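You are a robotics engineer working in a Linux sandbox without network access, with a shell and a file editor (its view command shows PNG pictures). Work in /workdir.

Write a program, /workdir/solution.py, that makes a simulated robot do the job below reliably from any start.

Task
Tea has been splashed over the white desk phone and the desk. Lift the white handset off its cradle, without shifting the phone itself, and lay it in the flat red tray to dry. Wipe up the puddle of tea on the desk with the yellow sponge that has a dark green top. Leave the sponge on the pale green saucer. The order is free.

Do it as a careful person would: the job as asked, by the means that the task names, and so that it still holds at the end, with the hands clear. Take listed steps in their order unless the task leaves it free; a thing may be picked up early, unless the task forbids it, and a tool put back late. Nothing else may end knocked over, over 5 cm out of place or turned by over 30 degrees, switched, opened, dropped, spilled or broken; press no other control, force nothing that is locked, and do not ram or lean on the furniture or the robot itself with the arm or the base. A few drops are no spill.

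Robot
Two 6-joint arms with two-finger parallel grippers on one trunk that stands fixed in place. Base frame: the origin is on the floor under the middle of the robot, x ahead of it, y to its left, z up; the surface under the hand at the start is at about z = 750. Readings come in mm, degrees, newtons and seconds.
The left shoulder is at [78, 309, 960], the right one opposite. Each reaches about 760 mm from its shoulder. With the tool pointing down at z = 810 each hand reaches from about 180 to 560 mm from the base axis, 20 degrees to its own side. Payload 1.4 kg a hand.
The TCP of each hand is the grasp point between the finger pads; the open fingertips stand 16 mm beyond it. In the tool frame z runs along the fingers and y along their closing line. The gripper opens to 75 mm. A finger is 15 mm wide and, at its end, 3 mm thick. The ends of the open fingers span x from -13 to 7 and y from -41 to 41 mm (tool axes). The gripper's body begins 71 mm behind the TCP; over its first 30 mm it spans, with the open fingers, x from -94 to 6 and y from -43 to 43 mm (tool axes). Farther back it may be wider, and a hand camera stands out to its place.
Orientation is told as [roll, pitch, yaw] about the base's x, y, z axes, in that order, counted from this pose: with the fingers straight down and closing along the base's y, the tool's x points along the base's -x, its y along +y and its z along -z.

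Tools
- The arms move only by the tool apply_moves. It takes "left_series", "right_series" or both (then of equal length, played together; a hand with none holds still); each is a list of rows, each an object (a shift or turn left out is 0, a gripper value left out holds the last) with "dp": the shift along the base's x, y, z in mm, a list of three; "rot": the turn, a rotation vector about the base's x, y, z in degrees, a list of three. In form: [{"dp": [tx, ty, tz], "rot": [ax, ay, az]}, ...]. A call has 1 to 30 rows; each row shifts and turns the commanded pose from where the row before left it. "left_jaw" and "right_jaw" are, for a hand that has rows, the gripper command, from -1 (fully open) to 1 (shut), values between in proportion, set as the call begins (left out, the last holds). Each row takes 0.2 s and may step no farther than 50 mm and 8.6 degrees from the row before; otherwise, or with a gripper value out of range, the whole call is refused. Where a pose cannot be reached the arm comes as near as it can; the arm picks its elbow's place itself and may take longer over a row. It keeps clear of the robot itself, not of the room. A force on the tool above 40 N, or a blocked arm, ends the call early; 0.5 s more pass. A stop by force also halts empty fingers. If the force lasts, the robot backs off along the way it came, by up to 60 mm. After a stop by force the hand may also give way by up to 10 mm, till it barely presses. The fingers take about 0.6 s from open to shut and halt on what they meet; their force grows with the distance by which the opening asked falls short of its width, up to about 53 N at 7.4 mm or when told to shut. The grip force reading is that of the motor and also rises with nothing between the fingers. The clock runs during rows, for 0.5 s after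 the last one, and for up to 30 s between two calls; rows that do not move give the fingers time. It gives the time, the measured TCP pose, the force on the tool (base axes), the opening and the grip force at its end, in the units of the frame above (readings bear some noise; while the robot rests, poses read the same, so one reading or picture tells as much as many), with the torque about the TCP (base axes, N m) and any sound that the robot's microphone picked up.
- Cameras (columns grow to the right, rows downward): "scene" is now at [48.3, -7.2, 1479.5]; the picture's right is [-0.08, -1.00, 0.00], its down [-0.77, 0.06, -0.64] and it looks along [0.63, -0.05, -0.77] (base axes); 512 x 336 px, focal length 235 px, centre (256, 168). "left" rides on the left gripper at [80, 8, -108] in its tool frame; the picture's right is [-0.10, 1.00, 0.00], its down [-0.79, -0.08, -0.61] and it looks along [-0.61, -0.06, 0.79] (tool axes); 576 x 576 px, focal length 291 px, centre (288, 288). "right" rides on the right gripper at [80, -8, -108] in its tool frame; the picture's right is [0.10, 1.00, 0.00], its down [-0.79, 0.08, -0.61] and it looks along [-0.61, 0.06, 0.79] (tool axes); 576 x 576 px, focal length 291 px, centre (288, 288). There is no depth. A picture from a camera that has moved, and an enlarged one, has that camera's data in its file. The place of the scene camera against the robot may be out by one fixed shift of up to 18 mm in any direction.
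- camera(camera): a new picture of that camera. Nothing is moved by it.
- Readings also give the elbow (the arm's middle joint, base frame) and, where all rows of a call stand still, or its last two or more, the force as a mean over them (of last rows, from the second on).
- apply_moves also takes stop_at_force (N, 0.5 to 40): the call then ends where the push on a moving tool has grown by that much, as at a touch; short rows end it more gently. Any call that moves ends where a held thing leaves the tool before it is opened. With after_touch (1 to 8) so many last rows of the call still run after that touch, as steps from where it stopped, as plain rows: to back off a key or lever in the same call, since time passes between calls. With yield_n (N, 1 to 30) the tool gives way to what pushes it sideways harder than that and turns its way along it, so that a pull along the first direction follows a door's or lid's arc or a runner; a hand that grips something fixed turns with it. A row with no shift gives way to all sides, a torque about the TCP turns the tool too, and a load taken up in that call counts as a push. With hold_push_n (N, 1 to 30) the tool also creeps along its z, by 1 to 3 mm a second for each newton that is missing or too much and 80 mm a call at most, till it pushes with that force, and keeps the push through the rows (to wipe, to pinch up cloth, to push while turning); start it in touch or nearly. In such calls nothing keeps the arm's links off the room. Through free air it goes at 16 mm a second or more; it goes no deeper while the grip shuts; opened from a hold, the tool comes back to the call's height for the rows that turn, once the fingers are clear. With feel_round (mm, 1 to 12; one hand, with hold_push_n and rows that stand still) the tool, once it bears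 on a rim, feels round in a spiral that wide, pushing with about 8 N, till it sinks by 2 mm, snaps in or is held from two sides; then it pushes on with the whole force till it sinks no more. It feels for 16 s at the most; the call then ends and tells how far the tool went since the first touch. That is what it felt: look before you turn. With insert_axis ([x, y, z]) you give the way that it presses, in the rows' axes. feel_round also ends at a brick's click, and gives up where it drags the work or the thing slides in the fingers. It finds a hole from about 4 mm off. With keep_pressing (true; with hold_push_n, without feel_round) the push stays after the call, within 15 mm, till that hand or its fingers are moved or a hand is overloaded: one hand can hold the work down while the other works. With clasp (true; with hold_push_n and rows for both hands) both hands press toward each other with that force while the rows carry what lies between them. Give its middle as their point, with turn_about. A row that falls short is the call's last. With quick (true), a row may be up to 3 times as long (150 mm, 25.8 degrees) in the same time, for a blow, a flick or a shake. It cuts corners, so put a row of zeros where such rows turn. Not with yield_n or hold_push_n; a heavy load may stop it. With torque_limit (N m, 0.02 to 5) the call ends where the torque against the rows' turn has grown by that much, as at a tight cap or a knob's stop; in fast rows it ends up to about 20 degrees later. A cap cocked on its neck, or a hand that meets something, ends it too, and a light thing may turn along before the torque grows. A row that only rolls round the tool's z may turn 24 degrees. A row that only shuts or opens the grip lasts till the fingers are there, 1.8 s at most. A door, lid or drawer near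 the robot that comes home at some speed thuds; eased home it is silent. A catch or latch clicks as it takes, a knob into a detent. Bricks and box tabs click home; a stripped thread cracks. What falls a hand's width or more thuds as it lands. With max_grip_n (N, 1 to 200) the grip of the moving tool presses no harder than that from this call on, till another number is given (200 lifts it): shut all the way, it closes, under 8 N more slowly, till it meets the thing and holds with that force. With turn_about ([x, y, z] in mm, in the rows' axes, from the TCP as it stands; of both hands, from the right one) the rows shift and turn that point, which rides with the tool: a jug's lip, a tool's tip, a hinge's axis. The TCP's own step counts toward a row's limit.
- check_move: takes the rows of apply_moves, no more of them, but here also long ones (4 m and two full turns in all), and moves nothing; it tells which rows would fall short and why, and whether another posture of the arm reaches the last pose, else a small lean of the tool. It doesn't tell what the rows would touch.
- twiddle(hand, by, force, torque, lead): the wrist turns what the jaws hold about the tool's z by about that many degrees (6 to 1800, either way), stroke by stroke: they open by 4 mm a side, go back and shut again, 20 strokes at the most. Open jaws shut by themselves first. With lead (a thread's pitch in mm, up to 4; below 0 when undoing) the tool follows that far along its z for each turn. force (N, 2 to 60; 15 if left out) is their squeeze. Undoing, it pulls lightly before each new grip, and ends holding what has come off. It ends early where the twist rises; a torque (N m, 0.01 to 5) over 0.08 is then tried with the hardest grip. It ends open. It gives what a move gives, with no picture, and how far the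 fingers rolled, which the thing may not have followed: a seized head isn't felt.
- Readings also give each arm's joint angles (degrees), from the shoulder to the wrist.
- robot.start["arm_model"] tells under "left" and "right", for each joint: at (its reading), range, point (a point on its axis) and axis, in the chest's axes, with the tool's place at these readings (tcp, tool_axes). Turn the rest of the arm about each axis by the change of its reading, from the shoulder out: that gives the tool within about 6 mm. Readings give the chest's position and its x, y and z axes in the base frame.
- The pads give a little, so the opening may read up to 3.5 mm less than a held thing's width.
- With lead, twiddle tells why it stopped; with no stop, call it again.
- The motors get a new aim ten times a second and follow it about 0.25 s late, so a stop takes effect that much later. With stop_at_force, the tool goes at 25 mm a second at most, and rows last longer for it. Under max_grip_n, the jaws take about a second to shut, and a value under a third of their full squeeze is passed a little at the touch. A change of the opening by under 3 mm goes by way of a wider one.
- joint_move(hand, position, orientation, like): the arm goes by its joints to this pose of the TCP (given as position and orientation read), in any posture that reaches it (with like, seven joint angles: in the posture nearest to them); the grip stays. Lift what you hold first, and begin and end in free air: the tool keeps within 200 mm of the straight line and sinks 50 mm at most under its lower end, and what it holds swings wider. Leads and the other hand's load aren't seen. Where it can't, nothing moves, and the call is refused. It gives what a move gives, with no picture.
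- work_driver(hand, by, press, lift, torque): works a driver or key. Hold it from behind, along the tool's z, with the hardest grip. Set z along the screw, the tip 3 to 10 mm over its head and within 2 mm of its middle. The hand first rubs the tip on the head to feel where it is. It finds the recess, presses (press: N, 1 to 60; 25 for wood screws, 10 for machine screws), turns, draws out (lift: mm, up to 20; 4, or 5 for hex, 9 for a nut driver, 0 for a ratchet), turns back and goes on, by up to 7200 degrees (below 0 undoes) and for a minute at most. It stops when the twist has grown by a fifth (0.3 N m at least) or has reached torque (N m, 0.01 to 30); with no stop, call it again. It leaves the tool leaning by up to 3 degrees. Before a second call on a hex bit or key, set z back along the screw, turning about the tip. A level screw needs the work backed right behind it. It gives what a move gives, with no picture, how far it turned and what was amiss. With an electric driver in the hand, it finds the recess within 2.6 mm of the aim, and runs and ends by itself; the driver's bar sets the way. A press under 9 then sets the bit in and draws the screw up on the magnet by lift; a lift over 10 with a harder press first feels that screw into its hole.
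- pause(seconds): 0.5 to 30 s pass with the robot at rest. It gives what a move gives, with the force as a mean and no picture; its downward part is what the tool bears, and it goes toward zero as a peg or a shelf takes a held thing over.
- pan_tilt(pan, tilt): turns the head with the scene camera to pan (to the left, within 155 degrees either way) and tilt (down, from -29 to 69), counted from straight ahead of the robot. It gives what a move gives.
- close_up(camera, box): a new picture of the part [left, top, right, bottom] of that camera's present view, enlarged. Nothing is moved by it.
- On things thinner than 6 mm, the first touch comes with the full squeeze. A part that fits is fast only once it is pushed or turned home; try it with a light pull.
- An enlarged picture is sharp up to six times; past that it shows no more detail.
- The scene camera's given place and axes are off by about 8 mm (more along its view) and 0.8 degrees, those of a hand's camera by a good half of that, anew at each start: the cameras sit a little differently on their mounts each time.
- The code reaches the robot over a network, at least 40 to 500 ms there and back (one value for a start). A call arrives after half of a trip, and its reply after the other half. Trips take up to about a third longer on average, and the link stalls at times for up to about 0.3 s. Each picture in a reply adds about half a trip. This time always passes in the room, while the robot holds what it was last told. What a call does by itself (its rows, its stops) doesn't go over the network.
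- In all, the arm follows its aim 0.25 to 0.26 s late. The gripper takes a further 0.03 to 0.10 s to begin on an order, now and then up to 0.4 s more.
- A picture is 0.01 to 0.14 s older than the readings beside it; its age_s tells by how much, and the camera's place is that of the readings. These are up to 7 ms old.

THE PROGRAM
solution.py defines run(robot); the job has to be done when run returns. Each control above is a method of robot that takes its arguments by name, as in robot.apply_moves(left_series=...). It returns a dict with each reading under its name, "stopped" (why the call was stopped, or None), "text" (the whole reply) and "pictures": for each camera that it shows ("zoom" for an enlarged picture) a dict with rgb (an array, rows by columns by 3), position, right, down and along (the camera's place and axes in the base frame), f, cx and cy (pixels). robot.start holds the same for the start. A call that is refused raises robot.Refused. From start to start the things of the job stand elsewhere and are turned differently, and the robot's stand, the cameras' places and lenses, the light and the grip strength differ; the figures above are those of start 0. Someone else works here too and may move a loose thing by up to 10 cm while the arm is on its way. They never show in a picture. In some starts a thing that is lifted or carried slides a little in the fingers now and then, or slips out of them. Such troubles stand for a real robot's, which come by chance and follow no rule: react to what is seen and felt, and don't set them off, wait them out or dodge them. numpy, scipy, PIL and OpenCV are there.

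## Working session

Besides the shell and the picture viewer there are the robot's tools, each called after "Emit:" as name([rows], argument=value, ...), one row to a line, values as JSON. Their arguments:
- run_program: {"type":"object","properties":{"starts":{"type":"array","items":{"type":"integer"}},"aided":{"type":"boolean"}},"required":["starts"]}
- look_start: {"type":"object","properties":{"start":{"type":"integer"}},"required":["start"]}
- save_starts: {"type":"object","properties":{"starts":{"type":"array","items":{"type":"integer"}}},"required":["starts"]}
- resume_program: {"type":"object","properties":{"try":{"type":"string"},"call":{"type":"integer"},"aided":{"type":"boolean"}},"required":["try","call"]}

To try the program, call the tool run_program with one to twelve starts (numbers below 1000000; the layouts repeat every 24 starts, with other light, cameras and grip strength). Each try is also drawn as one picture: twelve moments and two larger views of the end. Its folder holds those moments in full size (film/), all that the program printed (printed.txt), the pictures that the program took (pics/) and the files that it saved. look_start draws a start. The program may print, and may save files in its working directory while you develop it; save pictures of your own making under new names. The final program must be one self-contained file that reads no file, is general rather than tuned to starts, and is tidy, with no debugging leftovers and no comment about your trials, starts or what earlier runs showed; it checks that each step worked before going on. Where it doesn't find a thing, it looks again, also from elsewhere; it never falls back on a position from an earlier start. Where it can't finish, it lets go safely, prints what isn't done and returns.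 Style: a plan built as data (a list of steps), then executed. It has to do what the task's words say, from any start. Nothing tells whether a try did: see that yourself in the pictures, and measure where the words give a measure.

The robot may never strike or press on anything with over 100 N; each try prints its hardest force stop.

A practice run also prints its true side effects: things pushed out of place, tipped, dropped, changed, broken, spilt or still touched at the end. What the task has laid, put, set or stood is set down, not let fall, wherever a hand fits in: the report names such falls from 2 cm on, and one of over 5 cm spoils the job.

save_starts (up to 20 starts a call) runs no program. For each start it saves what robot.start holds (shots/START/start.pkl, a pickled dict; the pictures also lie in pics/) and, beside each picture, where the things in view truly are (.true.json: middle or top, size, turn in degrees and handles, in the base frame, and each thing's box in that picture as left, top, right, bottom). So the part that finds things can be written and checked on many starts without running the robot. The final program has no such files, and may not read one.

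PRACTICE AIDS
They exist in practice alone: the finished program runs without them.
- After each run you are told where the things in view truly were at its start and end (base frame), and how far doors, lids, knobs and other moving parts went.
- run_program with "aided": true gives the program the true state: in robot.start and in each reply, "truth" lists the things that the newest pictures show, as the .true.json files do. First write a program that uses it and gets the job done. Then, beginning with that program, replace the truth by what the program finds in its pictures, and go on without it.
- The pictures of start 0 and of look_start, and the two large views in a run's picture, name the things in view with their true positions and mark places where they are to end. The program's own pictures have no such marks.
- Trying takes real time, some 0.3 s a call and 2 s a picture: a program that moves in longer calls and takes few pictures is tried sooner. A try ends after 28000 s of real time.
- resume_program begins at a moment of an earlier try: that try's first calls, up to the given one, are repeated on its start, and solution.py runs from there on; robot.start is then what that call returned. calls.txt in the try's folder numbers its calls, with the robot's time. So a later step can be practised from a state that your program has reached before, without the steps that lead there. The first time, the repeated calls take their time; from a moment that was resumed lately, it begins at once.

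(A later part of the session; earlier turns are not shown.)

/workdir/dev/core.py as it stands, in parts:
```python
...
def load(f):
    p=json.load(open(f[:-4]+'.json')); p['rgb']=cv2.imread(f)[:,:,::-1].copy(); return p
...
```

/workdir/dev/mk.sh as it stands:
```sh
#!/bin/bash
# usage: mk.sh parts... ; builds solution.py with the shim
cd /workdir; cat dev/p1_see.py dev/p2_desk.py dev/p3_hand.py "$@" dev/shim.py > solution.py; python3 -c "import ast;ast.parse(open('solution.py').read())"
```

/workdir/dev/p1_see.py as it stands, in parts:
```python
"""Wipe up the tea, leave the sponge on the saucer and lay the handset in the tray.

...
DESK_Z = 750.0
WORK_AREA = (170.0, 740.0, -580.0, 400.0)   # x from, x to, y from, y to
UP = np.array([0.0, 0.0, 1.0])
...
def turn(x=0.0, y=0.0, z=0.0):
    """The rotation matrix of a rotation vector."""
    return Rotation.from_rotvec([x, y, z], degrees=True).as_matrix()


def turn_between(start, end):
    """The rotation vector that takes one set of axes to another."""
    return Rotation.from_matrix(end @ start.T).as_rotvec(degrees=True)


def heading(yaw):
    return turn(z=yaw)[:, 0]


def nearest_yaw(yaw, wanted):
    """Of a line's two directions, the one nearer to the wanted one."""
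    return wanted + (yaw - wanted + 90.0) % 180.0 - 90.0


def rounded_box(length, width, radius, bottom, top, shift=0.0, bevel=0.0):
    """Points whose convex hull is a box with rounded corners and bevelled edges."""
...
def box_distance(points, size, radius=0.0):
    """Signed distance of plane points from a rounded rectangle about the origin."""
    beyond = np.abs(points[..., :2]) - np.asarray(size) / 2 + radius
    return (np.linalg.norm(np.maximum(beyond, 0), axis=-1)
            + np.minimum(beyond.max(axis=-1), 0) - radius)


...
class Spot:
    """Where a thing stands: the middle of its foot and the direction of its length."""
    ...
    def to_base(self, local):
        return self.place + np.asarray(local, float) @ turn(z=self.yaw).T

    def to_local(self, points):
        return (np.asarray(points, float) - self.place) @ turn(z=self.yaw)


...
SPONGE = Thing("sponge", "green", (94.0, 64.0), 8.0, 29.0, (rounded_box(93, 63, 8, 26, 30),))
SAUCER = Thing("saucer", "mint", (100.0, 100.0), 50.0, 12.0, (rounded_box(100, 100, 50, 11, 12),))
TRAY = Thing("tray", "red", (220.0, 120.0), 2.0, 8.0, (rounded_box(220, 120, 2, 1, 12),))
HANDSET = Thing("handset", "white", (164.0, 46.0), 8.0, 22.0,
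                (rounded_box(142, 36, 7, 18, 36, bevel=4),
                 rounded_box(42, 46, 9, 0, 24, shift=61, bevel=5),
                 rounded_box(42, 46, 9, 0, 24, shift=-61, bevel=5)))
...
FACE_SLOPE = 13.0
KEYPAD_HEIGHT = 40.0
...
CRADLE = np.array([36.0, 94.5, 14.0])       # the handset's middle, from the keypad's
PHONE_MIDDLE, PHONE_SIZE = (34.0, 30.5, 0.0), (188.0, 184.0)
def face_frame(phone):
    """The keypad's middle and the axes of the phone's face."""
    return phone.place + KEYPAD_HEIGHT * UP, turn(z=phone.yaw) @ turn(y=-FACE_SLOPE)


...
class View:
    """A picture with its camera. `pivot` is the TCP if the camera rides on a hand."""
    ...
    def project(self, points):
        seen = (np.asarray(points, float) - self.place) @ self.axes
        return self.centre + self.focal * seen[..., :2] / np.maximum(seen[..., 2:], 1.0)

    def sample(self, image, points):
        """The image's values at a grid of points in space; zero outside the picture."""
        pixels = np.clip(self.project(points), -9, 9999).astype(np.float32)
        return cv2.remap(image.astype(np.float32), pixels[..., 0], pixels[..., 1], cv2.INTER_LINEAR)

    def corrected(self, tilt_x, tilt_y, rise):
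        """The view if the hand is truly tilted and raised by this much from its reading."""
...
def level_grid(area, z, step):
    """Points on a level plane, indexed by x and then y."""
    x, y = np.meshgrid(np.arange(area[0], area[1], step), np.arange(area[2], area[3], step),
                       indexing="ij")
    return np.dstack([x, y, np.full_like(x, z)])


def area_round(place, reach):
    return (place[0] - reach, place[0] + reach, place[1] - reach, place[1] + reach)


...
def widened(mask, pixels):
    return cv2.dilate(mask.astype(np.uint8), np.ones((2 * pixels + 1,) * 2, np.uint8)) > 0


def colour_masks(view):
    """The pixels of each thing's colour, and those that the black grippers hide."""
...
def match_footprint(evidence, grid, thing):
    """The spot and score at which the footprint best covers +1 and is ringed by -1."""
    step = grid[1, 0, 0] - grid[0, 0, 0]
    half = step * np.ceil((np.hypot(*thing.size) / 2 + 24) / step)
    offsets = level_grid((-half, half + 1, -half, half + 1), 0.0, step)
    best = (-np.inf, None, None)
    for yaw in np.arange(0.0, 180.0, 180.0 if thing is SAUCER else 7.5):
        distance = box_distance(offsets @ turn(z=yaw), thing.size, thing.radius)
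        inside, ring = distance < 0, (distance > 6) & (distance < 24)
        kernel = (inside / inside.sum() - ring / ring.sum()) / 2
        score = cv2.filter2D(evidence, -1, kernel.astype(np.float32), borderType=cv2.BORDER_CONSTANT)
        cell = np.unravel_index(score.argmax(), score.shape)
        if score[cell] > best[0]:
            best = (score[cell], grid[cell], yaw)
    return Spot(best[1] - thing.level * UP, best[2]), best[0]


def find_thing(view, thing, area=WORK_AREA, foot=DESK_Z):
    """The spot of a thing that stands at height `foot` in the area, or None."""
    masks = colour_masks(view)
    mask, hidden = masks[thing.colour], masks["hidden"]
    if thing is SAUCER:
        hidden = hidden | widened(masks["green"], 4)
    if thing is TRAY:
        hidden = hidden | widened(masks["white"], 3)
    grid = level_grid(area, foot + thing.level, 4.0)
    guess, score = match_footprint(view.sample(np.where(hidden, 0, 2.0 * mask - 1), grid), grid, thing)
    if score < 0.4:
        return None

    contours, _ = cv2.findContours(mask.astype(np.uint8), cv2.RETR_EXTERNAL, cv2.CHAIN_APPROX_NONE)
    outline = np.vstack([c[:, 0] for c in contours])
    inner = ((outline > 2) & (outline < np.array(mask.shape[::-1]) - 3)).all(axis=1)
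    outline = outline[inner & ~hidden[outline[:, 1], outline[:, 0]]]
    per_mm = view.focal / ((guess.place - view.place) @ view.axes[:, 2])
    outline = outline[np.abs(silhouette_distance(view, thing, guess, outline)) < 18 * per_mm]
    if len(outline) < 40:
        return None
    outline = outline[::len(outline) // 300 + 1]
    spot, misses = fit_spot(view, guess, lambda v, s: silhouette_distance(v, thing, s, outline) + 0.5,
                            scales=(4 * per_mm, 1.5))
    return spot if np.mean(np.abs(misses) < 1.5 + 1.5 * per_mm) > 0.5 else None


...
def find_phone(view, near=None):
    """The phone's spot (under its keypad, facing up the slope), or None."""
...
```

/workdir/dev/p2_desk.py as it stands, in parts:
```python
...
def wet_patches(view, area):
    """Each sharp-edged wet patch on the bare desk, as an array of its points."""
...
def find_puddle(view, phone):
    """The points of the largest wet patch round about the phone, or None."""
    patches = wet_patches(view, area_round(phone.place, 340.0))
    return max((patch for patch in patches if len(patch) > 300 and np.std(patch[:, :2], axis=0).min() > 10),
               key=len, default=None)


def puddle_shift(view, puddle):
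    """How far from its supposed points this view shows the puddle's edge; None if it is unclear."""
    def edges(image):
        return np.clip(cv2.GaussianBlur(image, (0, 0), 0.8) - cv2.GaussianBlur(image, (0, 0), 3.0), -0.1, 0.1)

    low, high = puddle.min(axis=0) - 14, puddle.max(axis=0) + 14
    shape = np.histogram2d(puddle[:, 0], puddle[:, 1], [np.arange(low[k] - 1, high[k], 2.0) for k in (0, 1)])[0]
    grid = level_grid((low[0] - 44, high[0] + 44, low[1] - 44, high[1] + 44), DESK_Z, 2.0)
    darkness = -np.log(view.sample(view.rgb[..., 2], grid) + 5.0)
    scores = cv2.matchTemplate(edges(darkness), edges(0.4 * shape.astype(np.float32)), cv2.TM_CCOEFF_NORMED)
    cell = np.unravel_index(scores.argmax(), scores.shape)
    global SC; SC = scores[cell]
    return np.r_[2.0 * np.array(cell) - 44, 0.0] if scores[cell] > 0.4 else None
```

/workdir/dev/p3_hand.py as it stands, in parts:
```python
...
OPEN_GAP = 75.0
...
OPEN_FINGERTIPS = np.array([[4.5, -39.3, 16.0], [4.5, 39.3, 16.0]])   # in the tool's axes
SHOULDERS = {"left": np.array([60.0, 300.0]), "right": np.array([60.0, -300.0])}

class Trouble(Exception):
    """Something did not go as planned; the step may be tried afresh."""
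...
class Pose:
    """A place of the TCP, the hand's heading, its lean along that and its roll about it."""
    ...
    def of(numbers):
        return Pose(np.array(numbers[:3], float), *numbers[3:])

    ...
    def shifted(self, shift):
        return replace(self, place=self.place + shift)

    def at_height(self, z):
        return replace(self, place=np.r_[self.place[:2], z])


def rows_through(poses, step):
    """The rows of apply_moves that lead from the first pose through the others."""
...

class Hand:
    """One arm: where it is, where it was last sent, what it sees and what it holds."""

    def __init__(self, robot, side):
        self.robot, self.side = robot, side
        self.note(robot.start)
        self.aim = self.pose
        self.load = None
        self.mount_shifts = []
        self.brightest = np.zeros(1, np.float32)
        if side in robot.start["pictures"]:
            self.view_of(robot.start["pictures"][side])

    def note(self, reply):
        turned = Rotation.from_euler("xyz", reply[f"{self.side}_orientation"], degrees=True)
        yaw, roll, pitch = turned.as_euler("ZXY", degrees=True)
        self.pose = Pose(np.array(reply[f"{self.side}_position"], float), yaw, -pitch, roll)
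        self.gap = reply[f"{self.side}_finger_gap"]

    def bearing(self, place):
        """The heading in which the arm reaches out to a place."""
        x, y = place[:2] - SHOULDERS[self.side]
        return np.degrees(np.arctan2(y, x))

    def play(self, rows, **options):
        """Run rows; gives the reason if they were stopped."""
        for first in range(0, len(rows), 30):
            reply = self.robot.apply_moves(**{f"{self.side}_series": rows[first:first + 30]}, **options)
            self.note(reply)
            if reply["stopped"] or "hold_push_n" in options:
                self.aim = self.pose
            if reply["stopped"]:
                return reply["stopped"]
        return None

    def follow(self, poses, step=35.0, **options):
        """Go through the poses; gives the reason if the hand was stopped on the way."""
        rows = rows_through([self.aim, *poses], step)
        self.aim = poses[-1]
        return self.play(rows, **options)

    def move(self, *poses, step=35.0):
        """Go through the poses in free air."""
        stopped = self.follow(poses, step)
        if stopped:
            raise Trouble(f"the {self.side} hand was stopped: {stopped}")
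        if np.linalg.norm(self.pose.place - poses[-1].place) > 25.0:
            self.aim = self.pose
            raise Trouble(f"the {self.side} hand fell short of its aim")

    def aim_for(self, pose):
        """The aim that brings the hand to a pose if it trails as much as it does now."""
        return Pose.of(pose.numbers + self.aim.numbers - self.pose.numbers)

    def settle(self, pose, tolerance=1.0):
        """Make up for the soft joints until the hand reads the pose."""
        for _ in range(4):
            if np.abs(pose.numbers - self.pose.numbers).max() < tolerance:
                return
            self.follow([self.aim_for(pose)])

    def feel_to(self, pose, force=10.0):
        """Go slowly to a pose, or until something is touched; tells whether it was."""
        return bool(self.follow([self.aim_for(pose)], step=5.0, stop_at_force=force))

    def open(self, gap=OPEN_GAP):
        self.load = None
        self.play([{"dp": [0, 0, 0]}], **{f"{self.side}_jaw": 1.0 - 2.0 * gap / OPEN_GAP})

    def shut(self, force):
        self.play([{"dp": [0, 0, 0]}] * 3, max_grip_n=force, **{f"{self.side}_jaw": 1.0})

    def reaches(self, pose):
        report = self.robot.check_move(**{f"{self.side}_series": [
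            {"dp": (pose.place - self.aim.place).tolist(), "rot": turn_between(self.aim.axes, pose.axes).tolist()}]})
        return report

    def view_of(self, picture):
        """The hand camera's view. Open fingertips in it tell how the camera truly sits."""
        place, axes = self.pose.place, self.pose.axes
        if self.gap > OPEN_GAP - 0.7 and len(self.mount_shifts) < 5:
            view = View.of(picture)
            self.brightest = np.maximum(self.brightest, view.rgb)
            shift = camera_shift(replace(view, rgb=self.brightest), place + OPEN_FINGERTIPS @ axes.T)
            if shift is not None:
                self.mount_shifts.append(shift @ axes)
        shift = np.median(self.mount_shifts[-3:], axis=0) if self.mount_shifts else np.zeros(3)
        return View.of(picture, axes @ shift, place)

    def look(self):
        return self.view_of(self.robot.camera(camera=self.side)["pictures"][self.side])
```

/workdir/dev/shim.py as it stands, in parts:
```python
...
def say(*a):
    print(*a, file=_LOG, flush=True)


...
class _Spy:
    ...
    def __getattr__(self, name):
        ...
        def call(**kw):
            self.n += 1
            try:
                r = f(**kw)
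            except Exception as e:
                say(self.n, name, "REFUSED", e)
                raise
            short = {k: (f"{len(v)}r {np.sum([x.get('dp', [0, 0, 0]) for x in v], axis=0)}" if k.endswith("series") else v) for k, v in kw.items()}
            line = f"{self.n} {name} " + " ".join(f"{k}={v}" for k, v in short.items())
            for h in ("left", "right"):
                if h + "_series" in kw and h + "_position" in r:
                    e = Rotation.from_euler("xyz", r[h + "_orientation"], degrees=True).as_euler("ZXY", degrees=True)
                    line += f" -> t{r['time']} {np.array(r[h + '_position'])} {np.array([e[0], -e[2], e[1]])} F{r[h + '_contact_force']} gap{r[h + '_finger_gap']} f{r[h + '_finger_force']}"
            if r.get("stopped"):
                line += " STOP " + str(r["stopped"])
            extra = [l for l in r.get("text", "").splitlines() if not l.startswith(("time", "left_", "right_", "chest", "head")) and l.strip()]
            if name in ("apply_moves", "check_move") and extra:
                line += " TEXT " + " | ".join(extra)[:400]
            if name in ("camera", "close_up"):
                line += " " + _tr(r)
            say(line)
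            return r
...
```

View /workdir/dev/a.png

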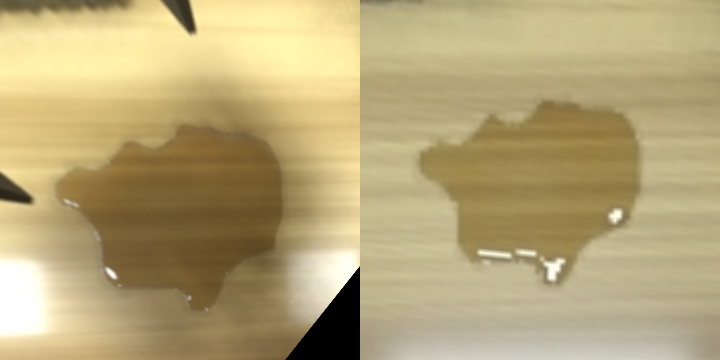

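```bash
cd /workdir; python3 - <<'E'
s=open('/workdir/dev/p2_desk.py').read()
b=s.index('def puddle_shift')
s=s[:b]+'''def puddle_shift(view, puddle):
    """How far from its supposed points a hand sees the puddle's edge; None if it is unclear."""
    def edges(image):
        return np.clip(cv2.GaussianBlur(image, (0, 0), 0.8) - cv2.GaussianBlur(image, (0, 0), 3.0), -0.1, 0.1)

    low, high = puddle.min(axis=0) - 14, puddle.max(axis=0) + 14
    shape = np.histogram2d(puddle[:, 0], puddle[:, 1], [np.arange(low[k] - 1, high[k], 2.0) for k in (0, 1)])[0]
    template = edges(0.4 * shape.astype(np.float32))
    grid = level_grid((low[0] - 44, high[0] + 44, low[1] - 44, high[1] + 44), DESK_Z, 2.0)
    scores = np.array([
        cv2.matchTemplate(edges(-np.log(view.corrected(0, 0, rise).sample(view.rgb[..., 2], grid) + 5.0)),
                          template, cv2.TM_CCOEFF_NORMED) for rise in np.arange(-16.0, 17.0, 4.0)])
    cell = np.unravel_index(scores.argmax(), scores.shape)
    return np.r_[2.0 * np.array(cell[1:]) - 44, 0.0] if scores[cell] > 0.35 else None
'''
open('/workdir/dev/p2_desk.py','w').write(s)

s=open('/workdir/dev/p1_see.py').read()
s=s.replace('''def find_thing(view, thing, area=WORK_AREA, foot=DESK_Z):
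    """The spot of a thing that stands at height `foot` in the area, or None."""
    masks = colour_masks(view)
    mask, hidden = masks[thing.colour], masks["hidden"]
    if thing is SAUCER:
        hidden = hidden | widened(masks["green"], 4)
    if thing is TRAY:
        hidden = hidden | widened(masks["white"], 3)
''','''def find_thing(view, thing, area=WORK_AREA, foot=DESK_Z, screens=()):
    """The spot of a thing that stands at height `foot` in the area, or None.

    `screens` are the corner points of solids that may hide a part of it."""
    masks = colour_masks(view)
    mask, hidden = masks[thing.colour], masks["hidden"].astype(np.uint8)
    for screen in screens:
        cv2.fillConvexPoly(hidden, cv2.convexHull(np.clip(view.project(screen), -9999, 9999).astype(np.int32)), 1)
    hidden = hidden > 0
''')
s=s.replace('''    """The spot and score at which the footprint best covers +1 and is ringed by -1."""''','''    """Where the footprint best covers +1 and is ringed by -1, and how well what shows agrees."""''')
s=s.replace('''    best = (-np.inf, None, None)
''','''    best = (-np.inf,)
''')
s=s.replace('''        kernel = (inside / inside.sum() - ring / ring.sum()) / 2
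        score = cv2.filter2D(evidence, -1, kernel.astype(np.float32), borderType=cv2.BORDER_CONSTANT)
        cell = np.unravel_index(score.argmax(), score.shape)
        if score[cell] > best[0]:
            best = (score[cell], grid[cell], yaw)
    return Spot(best[1] - thing.level * UP, best[2]), best[0]
''','''        kernels = [inside / inside.sum(), -1.0 * ring / ring.sum()]
        score = summed(evidence, sum(kernels))
        cell = np.unravel_index(score.argmax(), score.shape)
        if score[cell] > best[0]:
            best = (score[cell], cell, yaw, kernels)
    _, cell, yaw, kernels = best
    agreement = min(summed(evidence, kernel)[cell] / max(summed(np.abs(evidence), np.abs(kernel))[cell], 0.2)
                    for kernel in kernels)
    return Spot(grid[cell] - thing.level * UP, yaw), agreement
''')
s=s.replace('''    step = grid[1, 0, 0] - grid[0, 0, 0]
''','''    def summed(image, kernel):
        return cv2.filter2D(image, -1, kernel.astype(np.float32), borderType=cv2.BORDER_CONSTANT)

    step = grid[1, 0, 0] - grid[0, 0, 0]
''')
s=s.replace("    if score < 0.4:\n        return None\n\n    contours","    if score < 0.3:\n        return None\n\n    contours")
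open('/workdir/dev/p1_see.py','w').write(s)

s=open('/workdir/dev/p3_hand.py').read()
a=s.index('class Hand:')
s=s[:a]+'''class Hand:
    """One arm: where it is, where it was last sent, what it sees and how it grips its load."""

    def __init__(self, robot, side):
        self.robot, self.side = robot, side
        self.note(robot.start)
        self.aim = self.pose
        self.trail = np.zeros(6)
        self.grip = None
        self.mount_shifts = []
        self.brightest = np.zeros(1, np.float32)
        self.view_of(robot.start["pictures"][side])

    def note(self, reply):
        turned = Rotation.from_euler("xyz", reply[f"{self.side}_orientation"], degrees=True)
        yaw, roll, pitch = turned.as_euler("ZXY", degrees=True)
        self.pose = Pose(np.array(reply[f"{self.side}_position"], float), yaw, -pitch, roll)
        self.gap = reply[f"{self.side}_finger_gap"]

    def bearing(self, place):
        """The heading in which the arm reaches out to a place."""
        x, y = place[:2] - SHOULDERS[self.side]
        return np.degrees(np.arctan2(y, x))

    def reaches(self, pose):
        row = {"dp": (pose.place - self.aim.place).tolist(), "rot": turn_between(self.aim.axes, pose.axes).tolist()}
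        return "fall short" not in self.robot.check_move(**{f"{self.side}_series": [row]})["text"]

    def play(self, rows, **options):
        """Run rows; gives the reason if they were stopped."""
        for first in range(0, len(rows), 30):
            reply = self.robot.apply_moves(**{f"{self.side}_series": rows[first:first + 30]}, **options)
            self.note(reply)
            if reply["stopped"] or "hold_push_n" in options:
                self.aim = self.pose
            if reply["stopped"]:
                return reply["stopped"]
        return None

    def follow(self, poses, step, **options):
        """Go through the poses; gives the reason if the hand was stopped on the way."""
        rows = rows_through([self.aim, *poses], step)
        self.aim = poses[-1]
        stopped = self.play(rows, **options)
        if stopped and self.grip:
            self.play([STILL] * 3)
        self.check_load()
        return stopped

    def check_load(self):
        grip = self.grip
        if grip and not grip.gaps[0] < self.gap < grip.gaps[1]:
            self.grip = None
            raise Trouble(f"the {self.side} hand does not hold the {grip.thing.name} (gap {self.gap} mm)")

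    def move(self, *poses, step=None):
        """Go through the poses in free air."""
        stopped = self.follow(poses, step or (20.0 if self.grip else 35.0))
        if stopped:
            raise Trouble(f"the {self.side} hand was stopped: {stopped}")
        if np.linalg.norm(self.pose.place - poses[-1].place) > 25.0:
            self.aim = self.pose
            raise Trouble(f"the {self.side} hand fell short of its aim")

    def travel(self, pose, height):
        """Go to a pose by way of a height."""
        self.move(self.aim.at_height(max(height, self.aim.place[2])), pose.at_height(max(height, pose.place[2])), pose)

    def lower_to(self, pose):
        """Come down onto a pose. The soft joints trail alike in every descent, so that is allowed for."""
        aim = Pose.of(pose.numbers + self.trail)
        self.move(aim.shifted(18.0 * UP))
        self.move(aim, step=7.0)
        self.trail = aim.numbers - self.pose.numbers

    def feel_to(self, pose, force):
        """Go slowly on to a pose, or until something is touched; tells whether it was."""
        aim = Pose.of(pose.numbers + self.aim.numbers - self.pose.numbers)
        return bool(self.follow([aim], step=5.0, stop_at_force=force))

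    def open(self, gap=OPEN_GAP):
        self.grip = None
        self.play([STILL], **{f"{self.side}_jaw": 1.0 - 2.0 * gap / OPEN_GAP})

    def shut(self, grip):
        self.play([STILL] * 3, max_grip_n=grip.force, **{f"{self.side}_jaw": 1.0})
        self.grip = grip
        self.check_load()

'''+s[s.index('    def view_of'):]
s=s.replace('''SHOULDERS =''','''STILL = {"dp": [0.0, 0.0, 0.0]}
SHOULDERS =''')
open('/workdir/dev/p3_hand.py','w').write(s)
E
cat > dev/p4_job.py <<'E'


# ---------------------------------------------------------------- picking and placing

@dataclass(frozen=True)
class Grip:
    """How a thing is taken: the TCP in the axes of its spot, the lean, the squeeze,
    the finger gaps that mean it is held, and the heights from which the hand lines up."""
    thing: Thing
    at: tuple
    lean: float
    force: float
    gaps: tuple
    look_heights: tuple

    def pose(self, spot):
        return Pose(spot.to_base(self.at), spot.yaw, self.lean)

    def held_at(self, pose):
        """The spot of the thing when the hand has this pose."""
        return Spot(pose.place - turn(z=pose.yaw) @ self.at, pose.yaw)


SPONGE_GRIP = Grip(SPONGE, (-3.0, 0.0, 26.0), 28.0, 11.0, (18.0, 62.0), (85.0, 32.0))
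HANDSET_GRIP = Grip(HANDSET, (-3.0, 0.0, 28.0), 25.0, 30.0, (26.0, 50.0), (95.0, 35.0))
CRADLE_GRIP = Grip(HANDSET, tuple(KEYPAD_HEIGHT * UP + turn(y=-FACE_SLOPE) @ (CRADLE + [-3.0, 0.0, 13.0])),
                   28.0, 30.0, (26.0, 42.0), (95.0, 40.0))
LEVELLED_GRIP = replace(CRADLE_GRIP, at=(-3.0, 0.0, 31.0), lean=CRADLE_GRIP.lean - FACE_SLOPE)
CLEAR_Z = 880.0         # an empty hand passes over everything on the desk at this height
CARRY_HEIGHT = 30.0


def finder(thing, screens=lambda: ()):
    """A function that finds the thing again near where it was, facing the same way."""
    def find(view, last):
        spot = find_thing(view, thing, area_round(last.place, 200.0), last.place[2], screens())
        return spot and Spot(spot.place, last.yaw if thing is SAUCER else nearest_yaw(spot.yaw, last.yaw))
    return find


def line_up(hand, spot, find, pose_for, tolerance):
    """Hover at pose_for(spot), measuring the spot anew until the hand is within
    the tolerance (along, across, up, yaw) of it."""
    for _ in range(6):
        hand.lower_to(pose_for(spot))
        spot = find(hand.look(), spot)
        if spot is None:
            raise Trouble(f"the {hand.side} hand does not see what it was sent to")
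        wanted = pose_for(spot)
        miss = np.abs(np.r_[(wanted.place - hand.pose.place) @ turn(z=wanted.yaw), wanted.yaw - hand.pose.yaw])
        if np.all(miss < tolerance):
            return spot
    if np.any(miss > 2.5 * np.array(tolerance)):
        raise Trouble(f"the {hand.side} hand does not come to rest in line")
    return spot


def pick(hand, grip, spot, find):
    """Line up from afar and from near, go down round the thing and take hold of it."""
    far, near = grip.look_heights
    hand.travel(grip.pose(spot).shifted((far + 18.0) * UP), CLEAR_Z)
    spot = line_up(hand, spot, find, lambda s: grip.pose(s).shifted(far * UP), (25.0, 25.0, 20.0, 10.0))
    spot = line_up(hand, spot, find, lambda s: grip.pose(s).shifted(near * UP), (5.0, 1.5, 6.0, 2.5))
    target = grip.pose(spot)
    for _ in range(2):
        if not hand.feel_to(target, 12.0) or hand.pose.place[2] < target.place[2] + 4.0:
            hand.shut(grip)
            return spot
    raise Trouble(f"the fingers met something above the {grip.thing.name}")


def set_down(hand, pose):
    """Lower the load by touch to about this pose, let go of it and rise clear."""
    for _ in range(3):
        if not hand.feel_to(pose.shifted(-5.0 * UP), 8.0) or hand.pose.place[2] < pose.place[2] + 8.0:
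            break
    hand.open(min(hand.gap + 30.0, OPEN_GAP) if hand.grip.thing is HANDSET else OPEN_GAP)
    hand.move(hand.aim.shifted(45.0 * UP), step=12.0)
    hand.open()


def screen_of(thing, spot, height):
    """The corners of a box that is sure to contain the thing."""
    return spot.to_base(rounded_box(thing.size[0] + 10.0, thing.size[1] + 10.0, 10.0, -3.0, height + 3.0))


def clearance(spot, size, footprints):
    """The least distance from a footprint to the others, each a spot and a size."""
    points = spot.to_base(np.dstack(np.meshgrid(*[np.linspace(-side / 2, side / 2, 13) for side in size], 0.0)))
    return min((box_distance(other.to_local(points), extent).min() for other, extent in footprints), default=np.inf)


# ---------------------------------------------------------------- the job

PARKED = {"left": Pose(np.array([230.0, 420.0, 1010.0]), 20.0, 0.0),
          "right": Pose(np.array([230.0, -420.0, 1010.0]), -20.0, 0.0)}
HEAD_POSES = ((-6.0, 58.0), (-22.0, 52.0), (12.0, 52.0))
SAUCER_TOP, TRAY_BED = DESK_Z + 12.0, DESK_Z + 4.0


class Job:
    """The robot and what it has last seen of the desk."""

    def __init__(self, robot):
        self.robot = robot
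        self.left, self.right = Hand(robot, "left"), Hand(robot, "right")
        self.head_pose, self.head_shift = None, np.zeros(3)
        self.phone = self.puddle = self.tea = None
        self.spots = {}

    def park(self, hand):
        parked = PARKED[hand.side]
        if np.linalg.norm(hand.pose.place - parked.place) > 30.0:
            raised = hand.aim.at_height(max(hand.aim.place[2], 920.0))
            drawn_in = replace(raised, place=np.array([min(raised.place[0], 280.0), raised.place[1], 1000.0]),
                               yaw=parked.yaw, lean=5.0, roll=0.0)
            hand.move(raised, drawn_in, parked)

    def overview(self, area, head_pose):
        """An enlarged picture of a part of the desk, with the empty hands out of the way."""
        for hand in (self.left, self.right):
            if not hand.grip:
                self.park(hand)
        if head_pose != self.head_pose:
            self.robot.pan_tilt(pan=head_pose[0], tilt=head_pose[1])
            self.head_pose = head_pose
        view = View.of(self.robot.camera(camera="scene")["pictures"]["scene"], self.head_shift)
        corners = view.project([[x, y, z] for x in area[:2] for y in area[2:] for z in (DESK_Z, DESK_Z + 50.0)])
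        box = np.clip(np.r_[corners.min(axis=0), corners.max(axis=0)], 0, view.rgb.shape[1::-1] * 2)
        zoom = self.robot.close_up(camera="scene", box=[int(edge) for edge in box])["pictures"]["zoom"]
        return View.of(zoom, self.head_shift)

    def search(self, name, find, area=WORK_AREA):
        """What `find` makes out in the head's view, looking in other directions if need be."""
        for head_pose in HEAD_POSES:
            found = find(self.overview(area, head_pose))
            if found is not None:
                return found
        raise Trouble(f"the {name} is not to be seen")

    def locate(self, thing, **options):
        self.spots[thing.name] = self.search(thing.name, lambda view: find_thing(view, thing, **options))
        return self.spots[thing.name]

    def footprints(self, *things):
        """The footprints of the phone and of those things that have been seen."""
        return [(Spot(self.phone.to_base(PHONE_MIDDLE), self.phone.yaw), PHONE_SIZE)] + [
            (self.spots[thing.name], thing.size) for thing in things if self.spots.get(thing.name)]

    def recover(self):
        """After trouble: empty hands open and rise, a load is lifted a little."""
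        for hand in (self.left, self.right):
            if not hand.grip:
                hand.open()
            hand.follow([hand.aim.shifted((15.0 if hand.grip else 50.0) * UP)] if hand.aim.place[2] < CLEAR_Z else [hand.aim], 12.0)


def survey(job):
    """Find the phone and the puddle, and bring the head's view into line with the right arm."""
    def find_all(view):
        job.spots = {thing.name: find_thing(view, thing) for thing in (SPONGE, SAUCER, TRAY)}
        job.phone = find_phone(view)
        return job.phone and find_puddle(view, job.phone)

    puddle = job.search("phone with its puddle", find_all)
    hand, middle = job.right, puddle.mean(axis=0)
    for height, lean in ((65.0, 20.0), (90.0, 12.0), (60.0, 28.0)):
        yaw = hand.bearing(middle)
        hand.travel(Pose(middle + height * UP - 15.0 * heading(yaw), yaw, lean), CLEAR_Z)
        shift = puddle_shift(hand.look(), puddle)
        if shift is not None:
            job.head_shift = job.head_shift + shift
            job.puddle = job.tea = puddle + shift
            job.phone = Spot(job.phone.place + shift, job.phone.yaw)
            job.spots = {name: spot and Spot(spot.place + shift, spot.yaw) for name, spot in job.spots.items()}
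            return
    raise Trouble("the hand camera does not show the puddle")


def is_surveyed(job):
    return job.puddle is not None


def take_sponge(job):
    hand = job.right
    if hand.grip is SPONGE_GRIP:
        return
    spot = job.spots.get(SPONGE.name) or job.locate(SPONGE)
    job.spots[SPONGE.name] = None
    spot = pick(hand, SPONGE_GRIP, Spot(spot.place, nearest_yaw(spot.yaw, hand.bearing(spot.place))), finder(SPONGE))
    hand.move(hand.aim.shifted((CARRY_HEIGHT + 8.0) * UP))


def wiping_path(tea, yaw, footprints):
    """The sponge's spots at the ends of strokes to and fro across the tea, from far to near."""
    frame = Spot(np.r_[tea.mean(axis=0)[:2], DESK_Z], yaw)
    points = frame.to_local(tea)
    far, near = points[:, 0].max() - 12.0, points[:, 0].min() + 12.0
    path = []
    for lane, along in enumerate(np.linspace(far, near, max(int(abs(far - near) / 28.0), 0) + 2)):
        across = points[np.abs(points[:, 0] - along) < 50.0, 1]
        stroke = [Spot(frame.to_base([along, side, 0.0]), yaw)
                  for side in np.arange(across.min() - 15.0, across.max() + 18.0, 3.0)]
        stroke = [spot for spot in stroke if clearance(spot, SPONGE.size, footprints) > 14.0]
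        path += (stroke[:1] + stroke[-1:])[::1 if lane % 2 else -1]
    return path


def wipe(job):
    take_sponge(job)
    hand = job.right
    path = [SPONGE_GRIP.pose(spot)
            for spot in wiping_path(job.tea, hand.bearing(job.tea.mean(axis=0)), job.footprints(TRAY, SAUCER))]
    if not path:
        raise Trouble("there is no room for the sponge over the tea")
    hand.move(path[0].shifted(CARRY_HEIGHT * UP))
    hand.feel_to(path[0], 8.0)
    pressing = {"hold_push_n": 3.0, "insert_axis": [0.0, 0.0, -1.0]}
    for pose in path:
        stopped = hand.follow([pose.at_height(hand.aim.place[2])], 10.0, **pressing)
        if stopped:
            raise Trouble(f"the stroke was stopped: {stopped}")
    hand.move(path[-1].shifted(CARRY_HEIGHT * UP))


def is_dry(job):
    hand, middle = job.right, job.puddle.mean(axis=0)
    if hand.grip:
        aside = Spot(np.array([middle[0] - 30.0, middle[1] - 230.0, DESK_Z + CARRY_HEIGHT]), 20.0)
        hand.move(SPONGE_GRIP.pose(aside))
    view = job.overview(area_round(middle, 160.0), HEAD_POSES[0])
    patches = wet_patches(view, area_round(middle, 90.0))
    say("patches", [(len(p), p.mean(0)) for p in patches])
    patches = [patch for patch in patches if len(patch) > 5]
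    if patches:
        job.tea = np.vstack(patches)
    return not patches


def rest_sponge(job):
    take_sponge(job)
    hand = job.right
    saucer = job.spots.get(SAUCER.name) or job.locate(SAUCER)
    job.spots[SAUCER.name] = None
    saucer = Spot(saucer.place, max(hand.bearing(saucer.place), 0.0))

    def above(spot):
        return SPONGE_GRIP.pose(spot).shifted((SAUCER_TOP - DESK_Z + CARRY_HEIGHT) * UP)

    hand.move(above(saucer))
    find = finder(SAUCER, lambda: [screen_of(SPONGE, SPONGE_GRIP.held_at(hand.pose), 32.0)])
    saucer = line_up(hand, saucer, find, above, (5.0, 4.0, 10.0, 10.0))
    set_down(hand, above(saucer).shifted(-CARRY_HEIGHT * UP))
    hand.look()


def is_sponge_on_saucer(job):
    sponge = job.locate(SPONGE, foot=SAUCER_TOP)
    saucer = job.locate(SAUCER, screens=[screen_of(SPONGE, sponge, 32.0)])
    return np.linalg.norm((sponge.place - saucer.place)[:2]) < 15.0


def pass_handset(job):
    hand = job.left
    entry = CRADLE_GRIP.pose(job.phone)
    hand.move(Pose(np.array([300.0, entry.place[1], 960.0]), entry.yaw, 10.0))
    phone = pick(hand, CRADLE_GRIP, job.phone, find_phone)
    hand.look()
    back = -heading(phone.yaw)
    lifted = hand.aim.shifted(34.0 * face_frame(phone)[1][:, 2])
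    hand.move(lifted, step=6.0)
    hand.look()
    clear = replace(lifted, lean=LEVELLED_GRIP.lean).shifted(190.0 * back - 10.0 * UP)
    hand.move(clear)
    hand.grip = LEVELLED_GRIP
    spot = Spot(job.phone.to_base([-170.0, -120.0, 0.0]) * [1, 1, 0] + phone.place[2] * UP, phone.yaw)
    above = LEVELLED_GRIP.pose(spot).shifted(CARRY_HEIGHT * UP)
    hand.move(clear.at_height(above.place[2]), above)
    hand.look()
    hand.lower_to(above.shifted(-10.0 * UP))
    set_down(hand, LEVELLED_GRIP.pose(spot))
    hand.look()


def is_handset_passed(job):
    return job.locate(HANDSET, area=area_round(job.phone.to_base([-170.0, -120.0, 0.0]), 150.0)) is not None


def lay_handset(job):
    hand = job.right
    tray = job.locate(TRAY)
    spot = job.spots[HANDSET.name]
    pick(hand, HANDSET_GRIP, Spot(spot.place, nearest_yaw(spot.yaw, hand.bearing(spot.place))), finder(HANDSET))
    hand.move(hand.aim.shifted((CARRY_HEIGHT + 8.0) * UP))
    hand.look()
    tray = Spot(tray.place, nearest_yaw(tray.yaw, 90.0))

    def above(spot):
        return replace(HANDSET_GRIP.pose(spot), roll=roll).shifted((TRAY_BED - DESK_Z + CARRY_HEIGHT) * UP)

    for roll in (0.0, -5.0, -10.0, -15.0, -20.0):
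        if hand.reaches(above(tray).shifted(12.0 * heading(0.0) + 20.0 * UP)):
            break
    hand.move(above(tray))
    find = finder(TRAY, lambda: [screen_of(HANDSET, HANDSET_GRIP.held_at(hand.pose), 36.0)])
    tray = line_up(hand, tray, find, above, (6.0, 6.0, 10.0, 4.0))
    set_down(hand, above(tray).shifted(-CARRY_HEIGHT * UP))
    hand.look()


def is_handset_in_tray(job):
    tray = job.locate(TRAY)
    handset = job.locate(HANDSET, area=area_round(tray.place, 150.0), foot=TRAY_BED)
    return True


@dataclass(frozen=True)
class Step:
    goal: str
    act: callable
    is_done: callable
    tries: int


PLAN = [
    Step("find the phone and the puddle", survey, is_surveyed, 1),
    Step("wipe up the tea", wipe, is_dry, 3),
    Step("leave the sponge on the saucer", rest_sponge, is_sponge_on_saucer, 1),
    Step("lift the handset off its cradle", pass_handset, is_handset_passed, 1),
    Step("lay the handset in the tray", lay_handset, is_handset_in_tray, 1),
]


def carry_out(job, step):
    for _ in range(step.tries):
        try:
            say("=====", step.goal)
            step.act(job)
            if step.is_done(job):
                return True
        except (Trouble, job.robot.Refused) as trouble:
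            print(f"Trouble while trying to {step.goal}: {trouble}")
            job.recover()
    return False


def run(robot):
    job = Job(robot)
    for step in PLAN:
        if not carry_out(job, step):
            print("Not done:", step.goal)
E
sed -i 's/"chest", "head"))/"chest", "head", "right joints", "left joints"))/' dev/shim.py
dev/mk.sh dev/p4_job.py
```

```text
(no output)
```

Emit:
run_program(starts=[0], aided=true)

```text
start 0: the program ran to its end; ended at 169 s after 103 calls; force stops 0; side effects: sponge is still touched; picture: runs/008_start0/film.png
truly, at the start (base frame, mm): cordless phone handset middle [569.0, 225.0, 811.0], turned -87.0 degrees; void card tray bed top [600.0, -120.0, 754.0], turned -90.0 degrees; sponge middle [474.0, -108.0, 766.0]; saucer middle [477.0, -310.0, 756.0], turned 61.0 degrees; white printer scanner lid middle [570.0, 558.0, 921.0], turned to -0.0 degrees (shut 0.0, open 80.0); white printer middle [568.0, 578.0, 841.0], turned -178.0 degrees; void card tray middle [600.0, -120.0, 756.0], turned -90.0 degrees; desk phone hash key middle [518.0, 105.0, 784.0], slid to -0.0 (shut 0.0, open 2.0); desk phone nine key middle [537.0, 106.0, 788.0], slid to -0.0 (shut 0.0, open 2.0); desk phone zero key middle [517.0, 126.0, 783.0], slid to -0.0 (shut 0.0, open 2.0); desk phone six key middle [556.0, 107.0, 792.0], slid to -0.0 (shut 0.0, open 2.0); desk phone eight key middle [536.0, 127.0, 788.0], slid to -0.0 (shut 0.0, open 2.0); desk phone star key middle [516.0, 147.0, 783.0], slid to -0.0 (shut 0.0, open 2.0); desk phone three key middle [575.0, 109.0, 797.0], slid to -0.0 (shut 0.0, open 2.0); desk phone five key middle [555.0, 128.0, 792.0], slid to -0.0 (shut 0.0, open 2.0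); desk phone seven key middle [535.0, 148.0, 787.0], slid to -0.0 (shut 0.0, open 2.0)
truly, at the end (base frame, mm): cordless phone handset middle [384.0, 20.0, 768.0], turned -85.0 degrees; void card tray bed top [600.0, -120.0, 754.0], turned -90.0 degrees; sponge middle [348.0, 13.0, 843.0]; saucer middle [477.0, -310.0, 756.0], turned 61.0 degrees; desk phone hash key middle [520.0, 102.0, 784.0], slid to -0.0 (shut 0.0, open 2.0); desk phone zero key middle [519.0, 123.0, 783.0], slid to -0.0 (shut 0.0, open 2.0); desk phone nine key middle [539.0, 104.0, 788.0], slid to -0.0 (shut 0.0, open 2.0); desk phone star key middle [517.0, 144.0, 783.0], slid to -0.0 (shut 0.0, open 2.0); desk phone eight key middle [537.0, 125.0, 788.0], slid to -0.0 (shut 0.0, open 2.0); desk phone six key middle [558.0, 106.0, 792.0], slid to -0.0 (shut 0.0, open 2.0); desk phone seven key middle [536.0, 146.0, 787.0], slid to -0.0 (shut 0.0, open 2.0); desk phone five key middle [556.0, 127.0, 792.0], slid to -0.0 (shut 0.0, open 2.0); desk phone four key middle [554.0, 148.0, 791.0], slid to -0.0 (shut 0.0, open 2.0); desk phone three key middle [577.0, 107.0, 797.0], slid to -0.0 (shut 0.0, open 2.0); desk phone two key middle [575.0, 128.0, 796.0], slid to -0.0 (shut 0.0, open 2.0); desk phone one key middle [573.0, 149.0, 796.0], slid to -0.0 (shut 0.0, open 2.0)
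truly, parts that move: white printer scanner lid turns from 0 (shut) to 80 (open) degrees: -0 at the start, -0 to -0 on the way, -0 at the end; desk phone hash key slides from 0 (shut) to 2 (open) mm: -0 at the start, -0 to -0 on the way, -0 at the end; desk phone nine key slides from 0 (shut) to 2 (open) mm: -0 at the start, -0 to -0 on the way, -0 at the end; desk phone zero key slides from 0 (shut) to 2 (open) mm: -0 at the start, -0 to -0 on the way, -0 at the end; desk phone six key slides from 0 (shut) to 2 (open) mm: -0 at the start, -0 to -0 on the way, -0 at the end; desk phone eight key slides from 0 (shut) to 2 (open) mm: -0 at the start, -0 to -0 on the way, -0 at the end; desk phone star key slides from 0 (shut) to 2 (open) mm: -0 at the start, -0 to -0 on the way, -0 at the end; desk phone three key slides from 0 (shut) to 2 (open) mm: -0 at the start, -0 to -0 on the way, -0 at the end
Trouble while trying to wipe up the tea: the right hand fell short of its aim
Trouble while trying to wipe up the tea: the right hand fell short of its aim
Trouble while trying to wipe up the tea: the right hand fell short of its aim
Not done: wipe up the tea
Trouble while trying to leave the sponge on the saucer: the right hand fell short of its aim
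Not done: leave the sponge on the saucer
Trouble while trying to lay the handset in the tray: the right hand does not see what it was sent to
Not done: lay the handset in the tray
```

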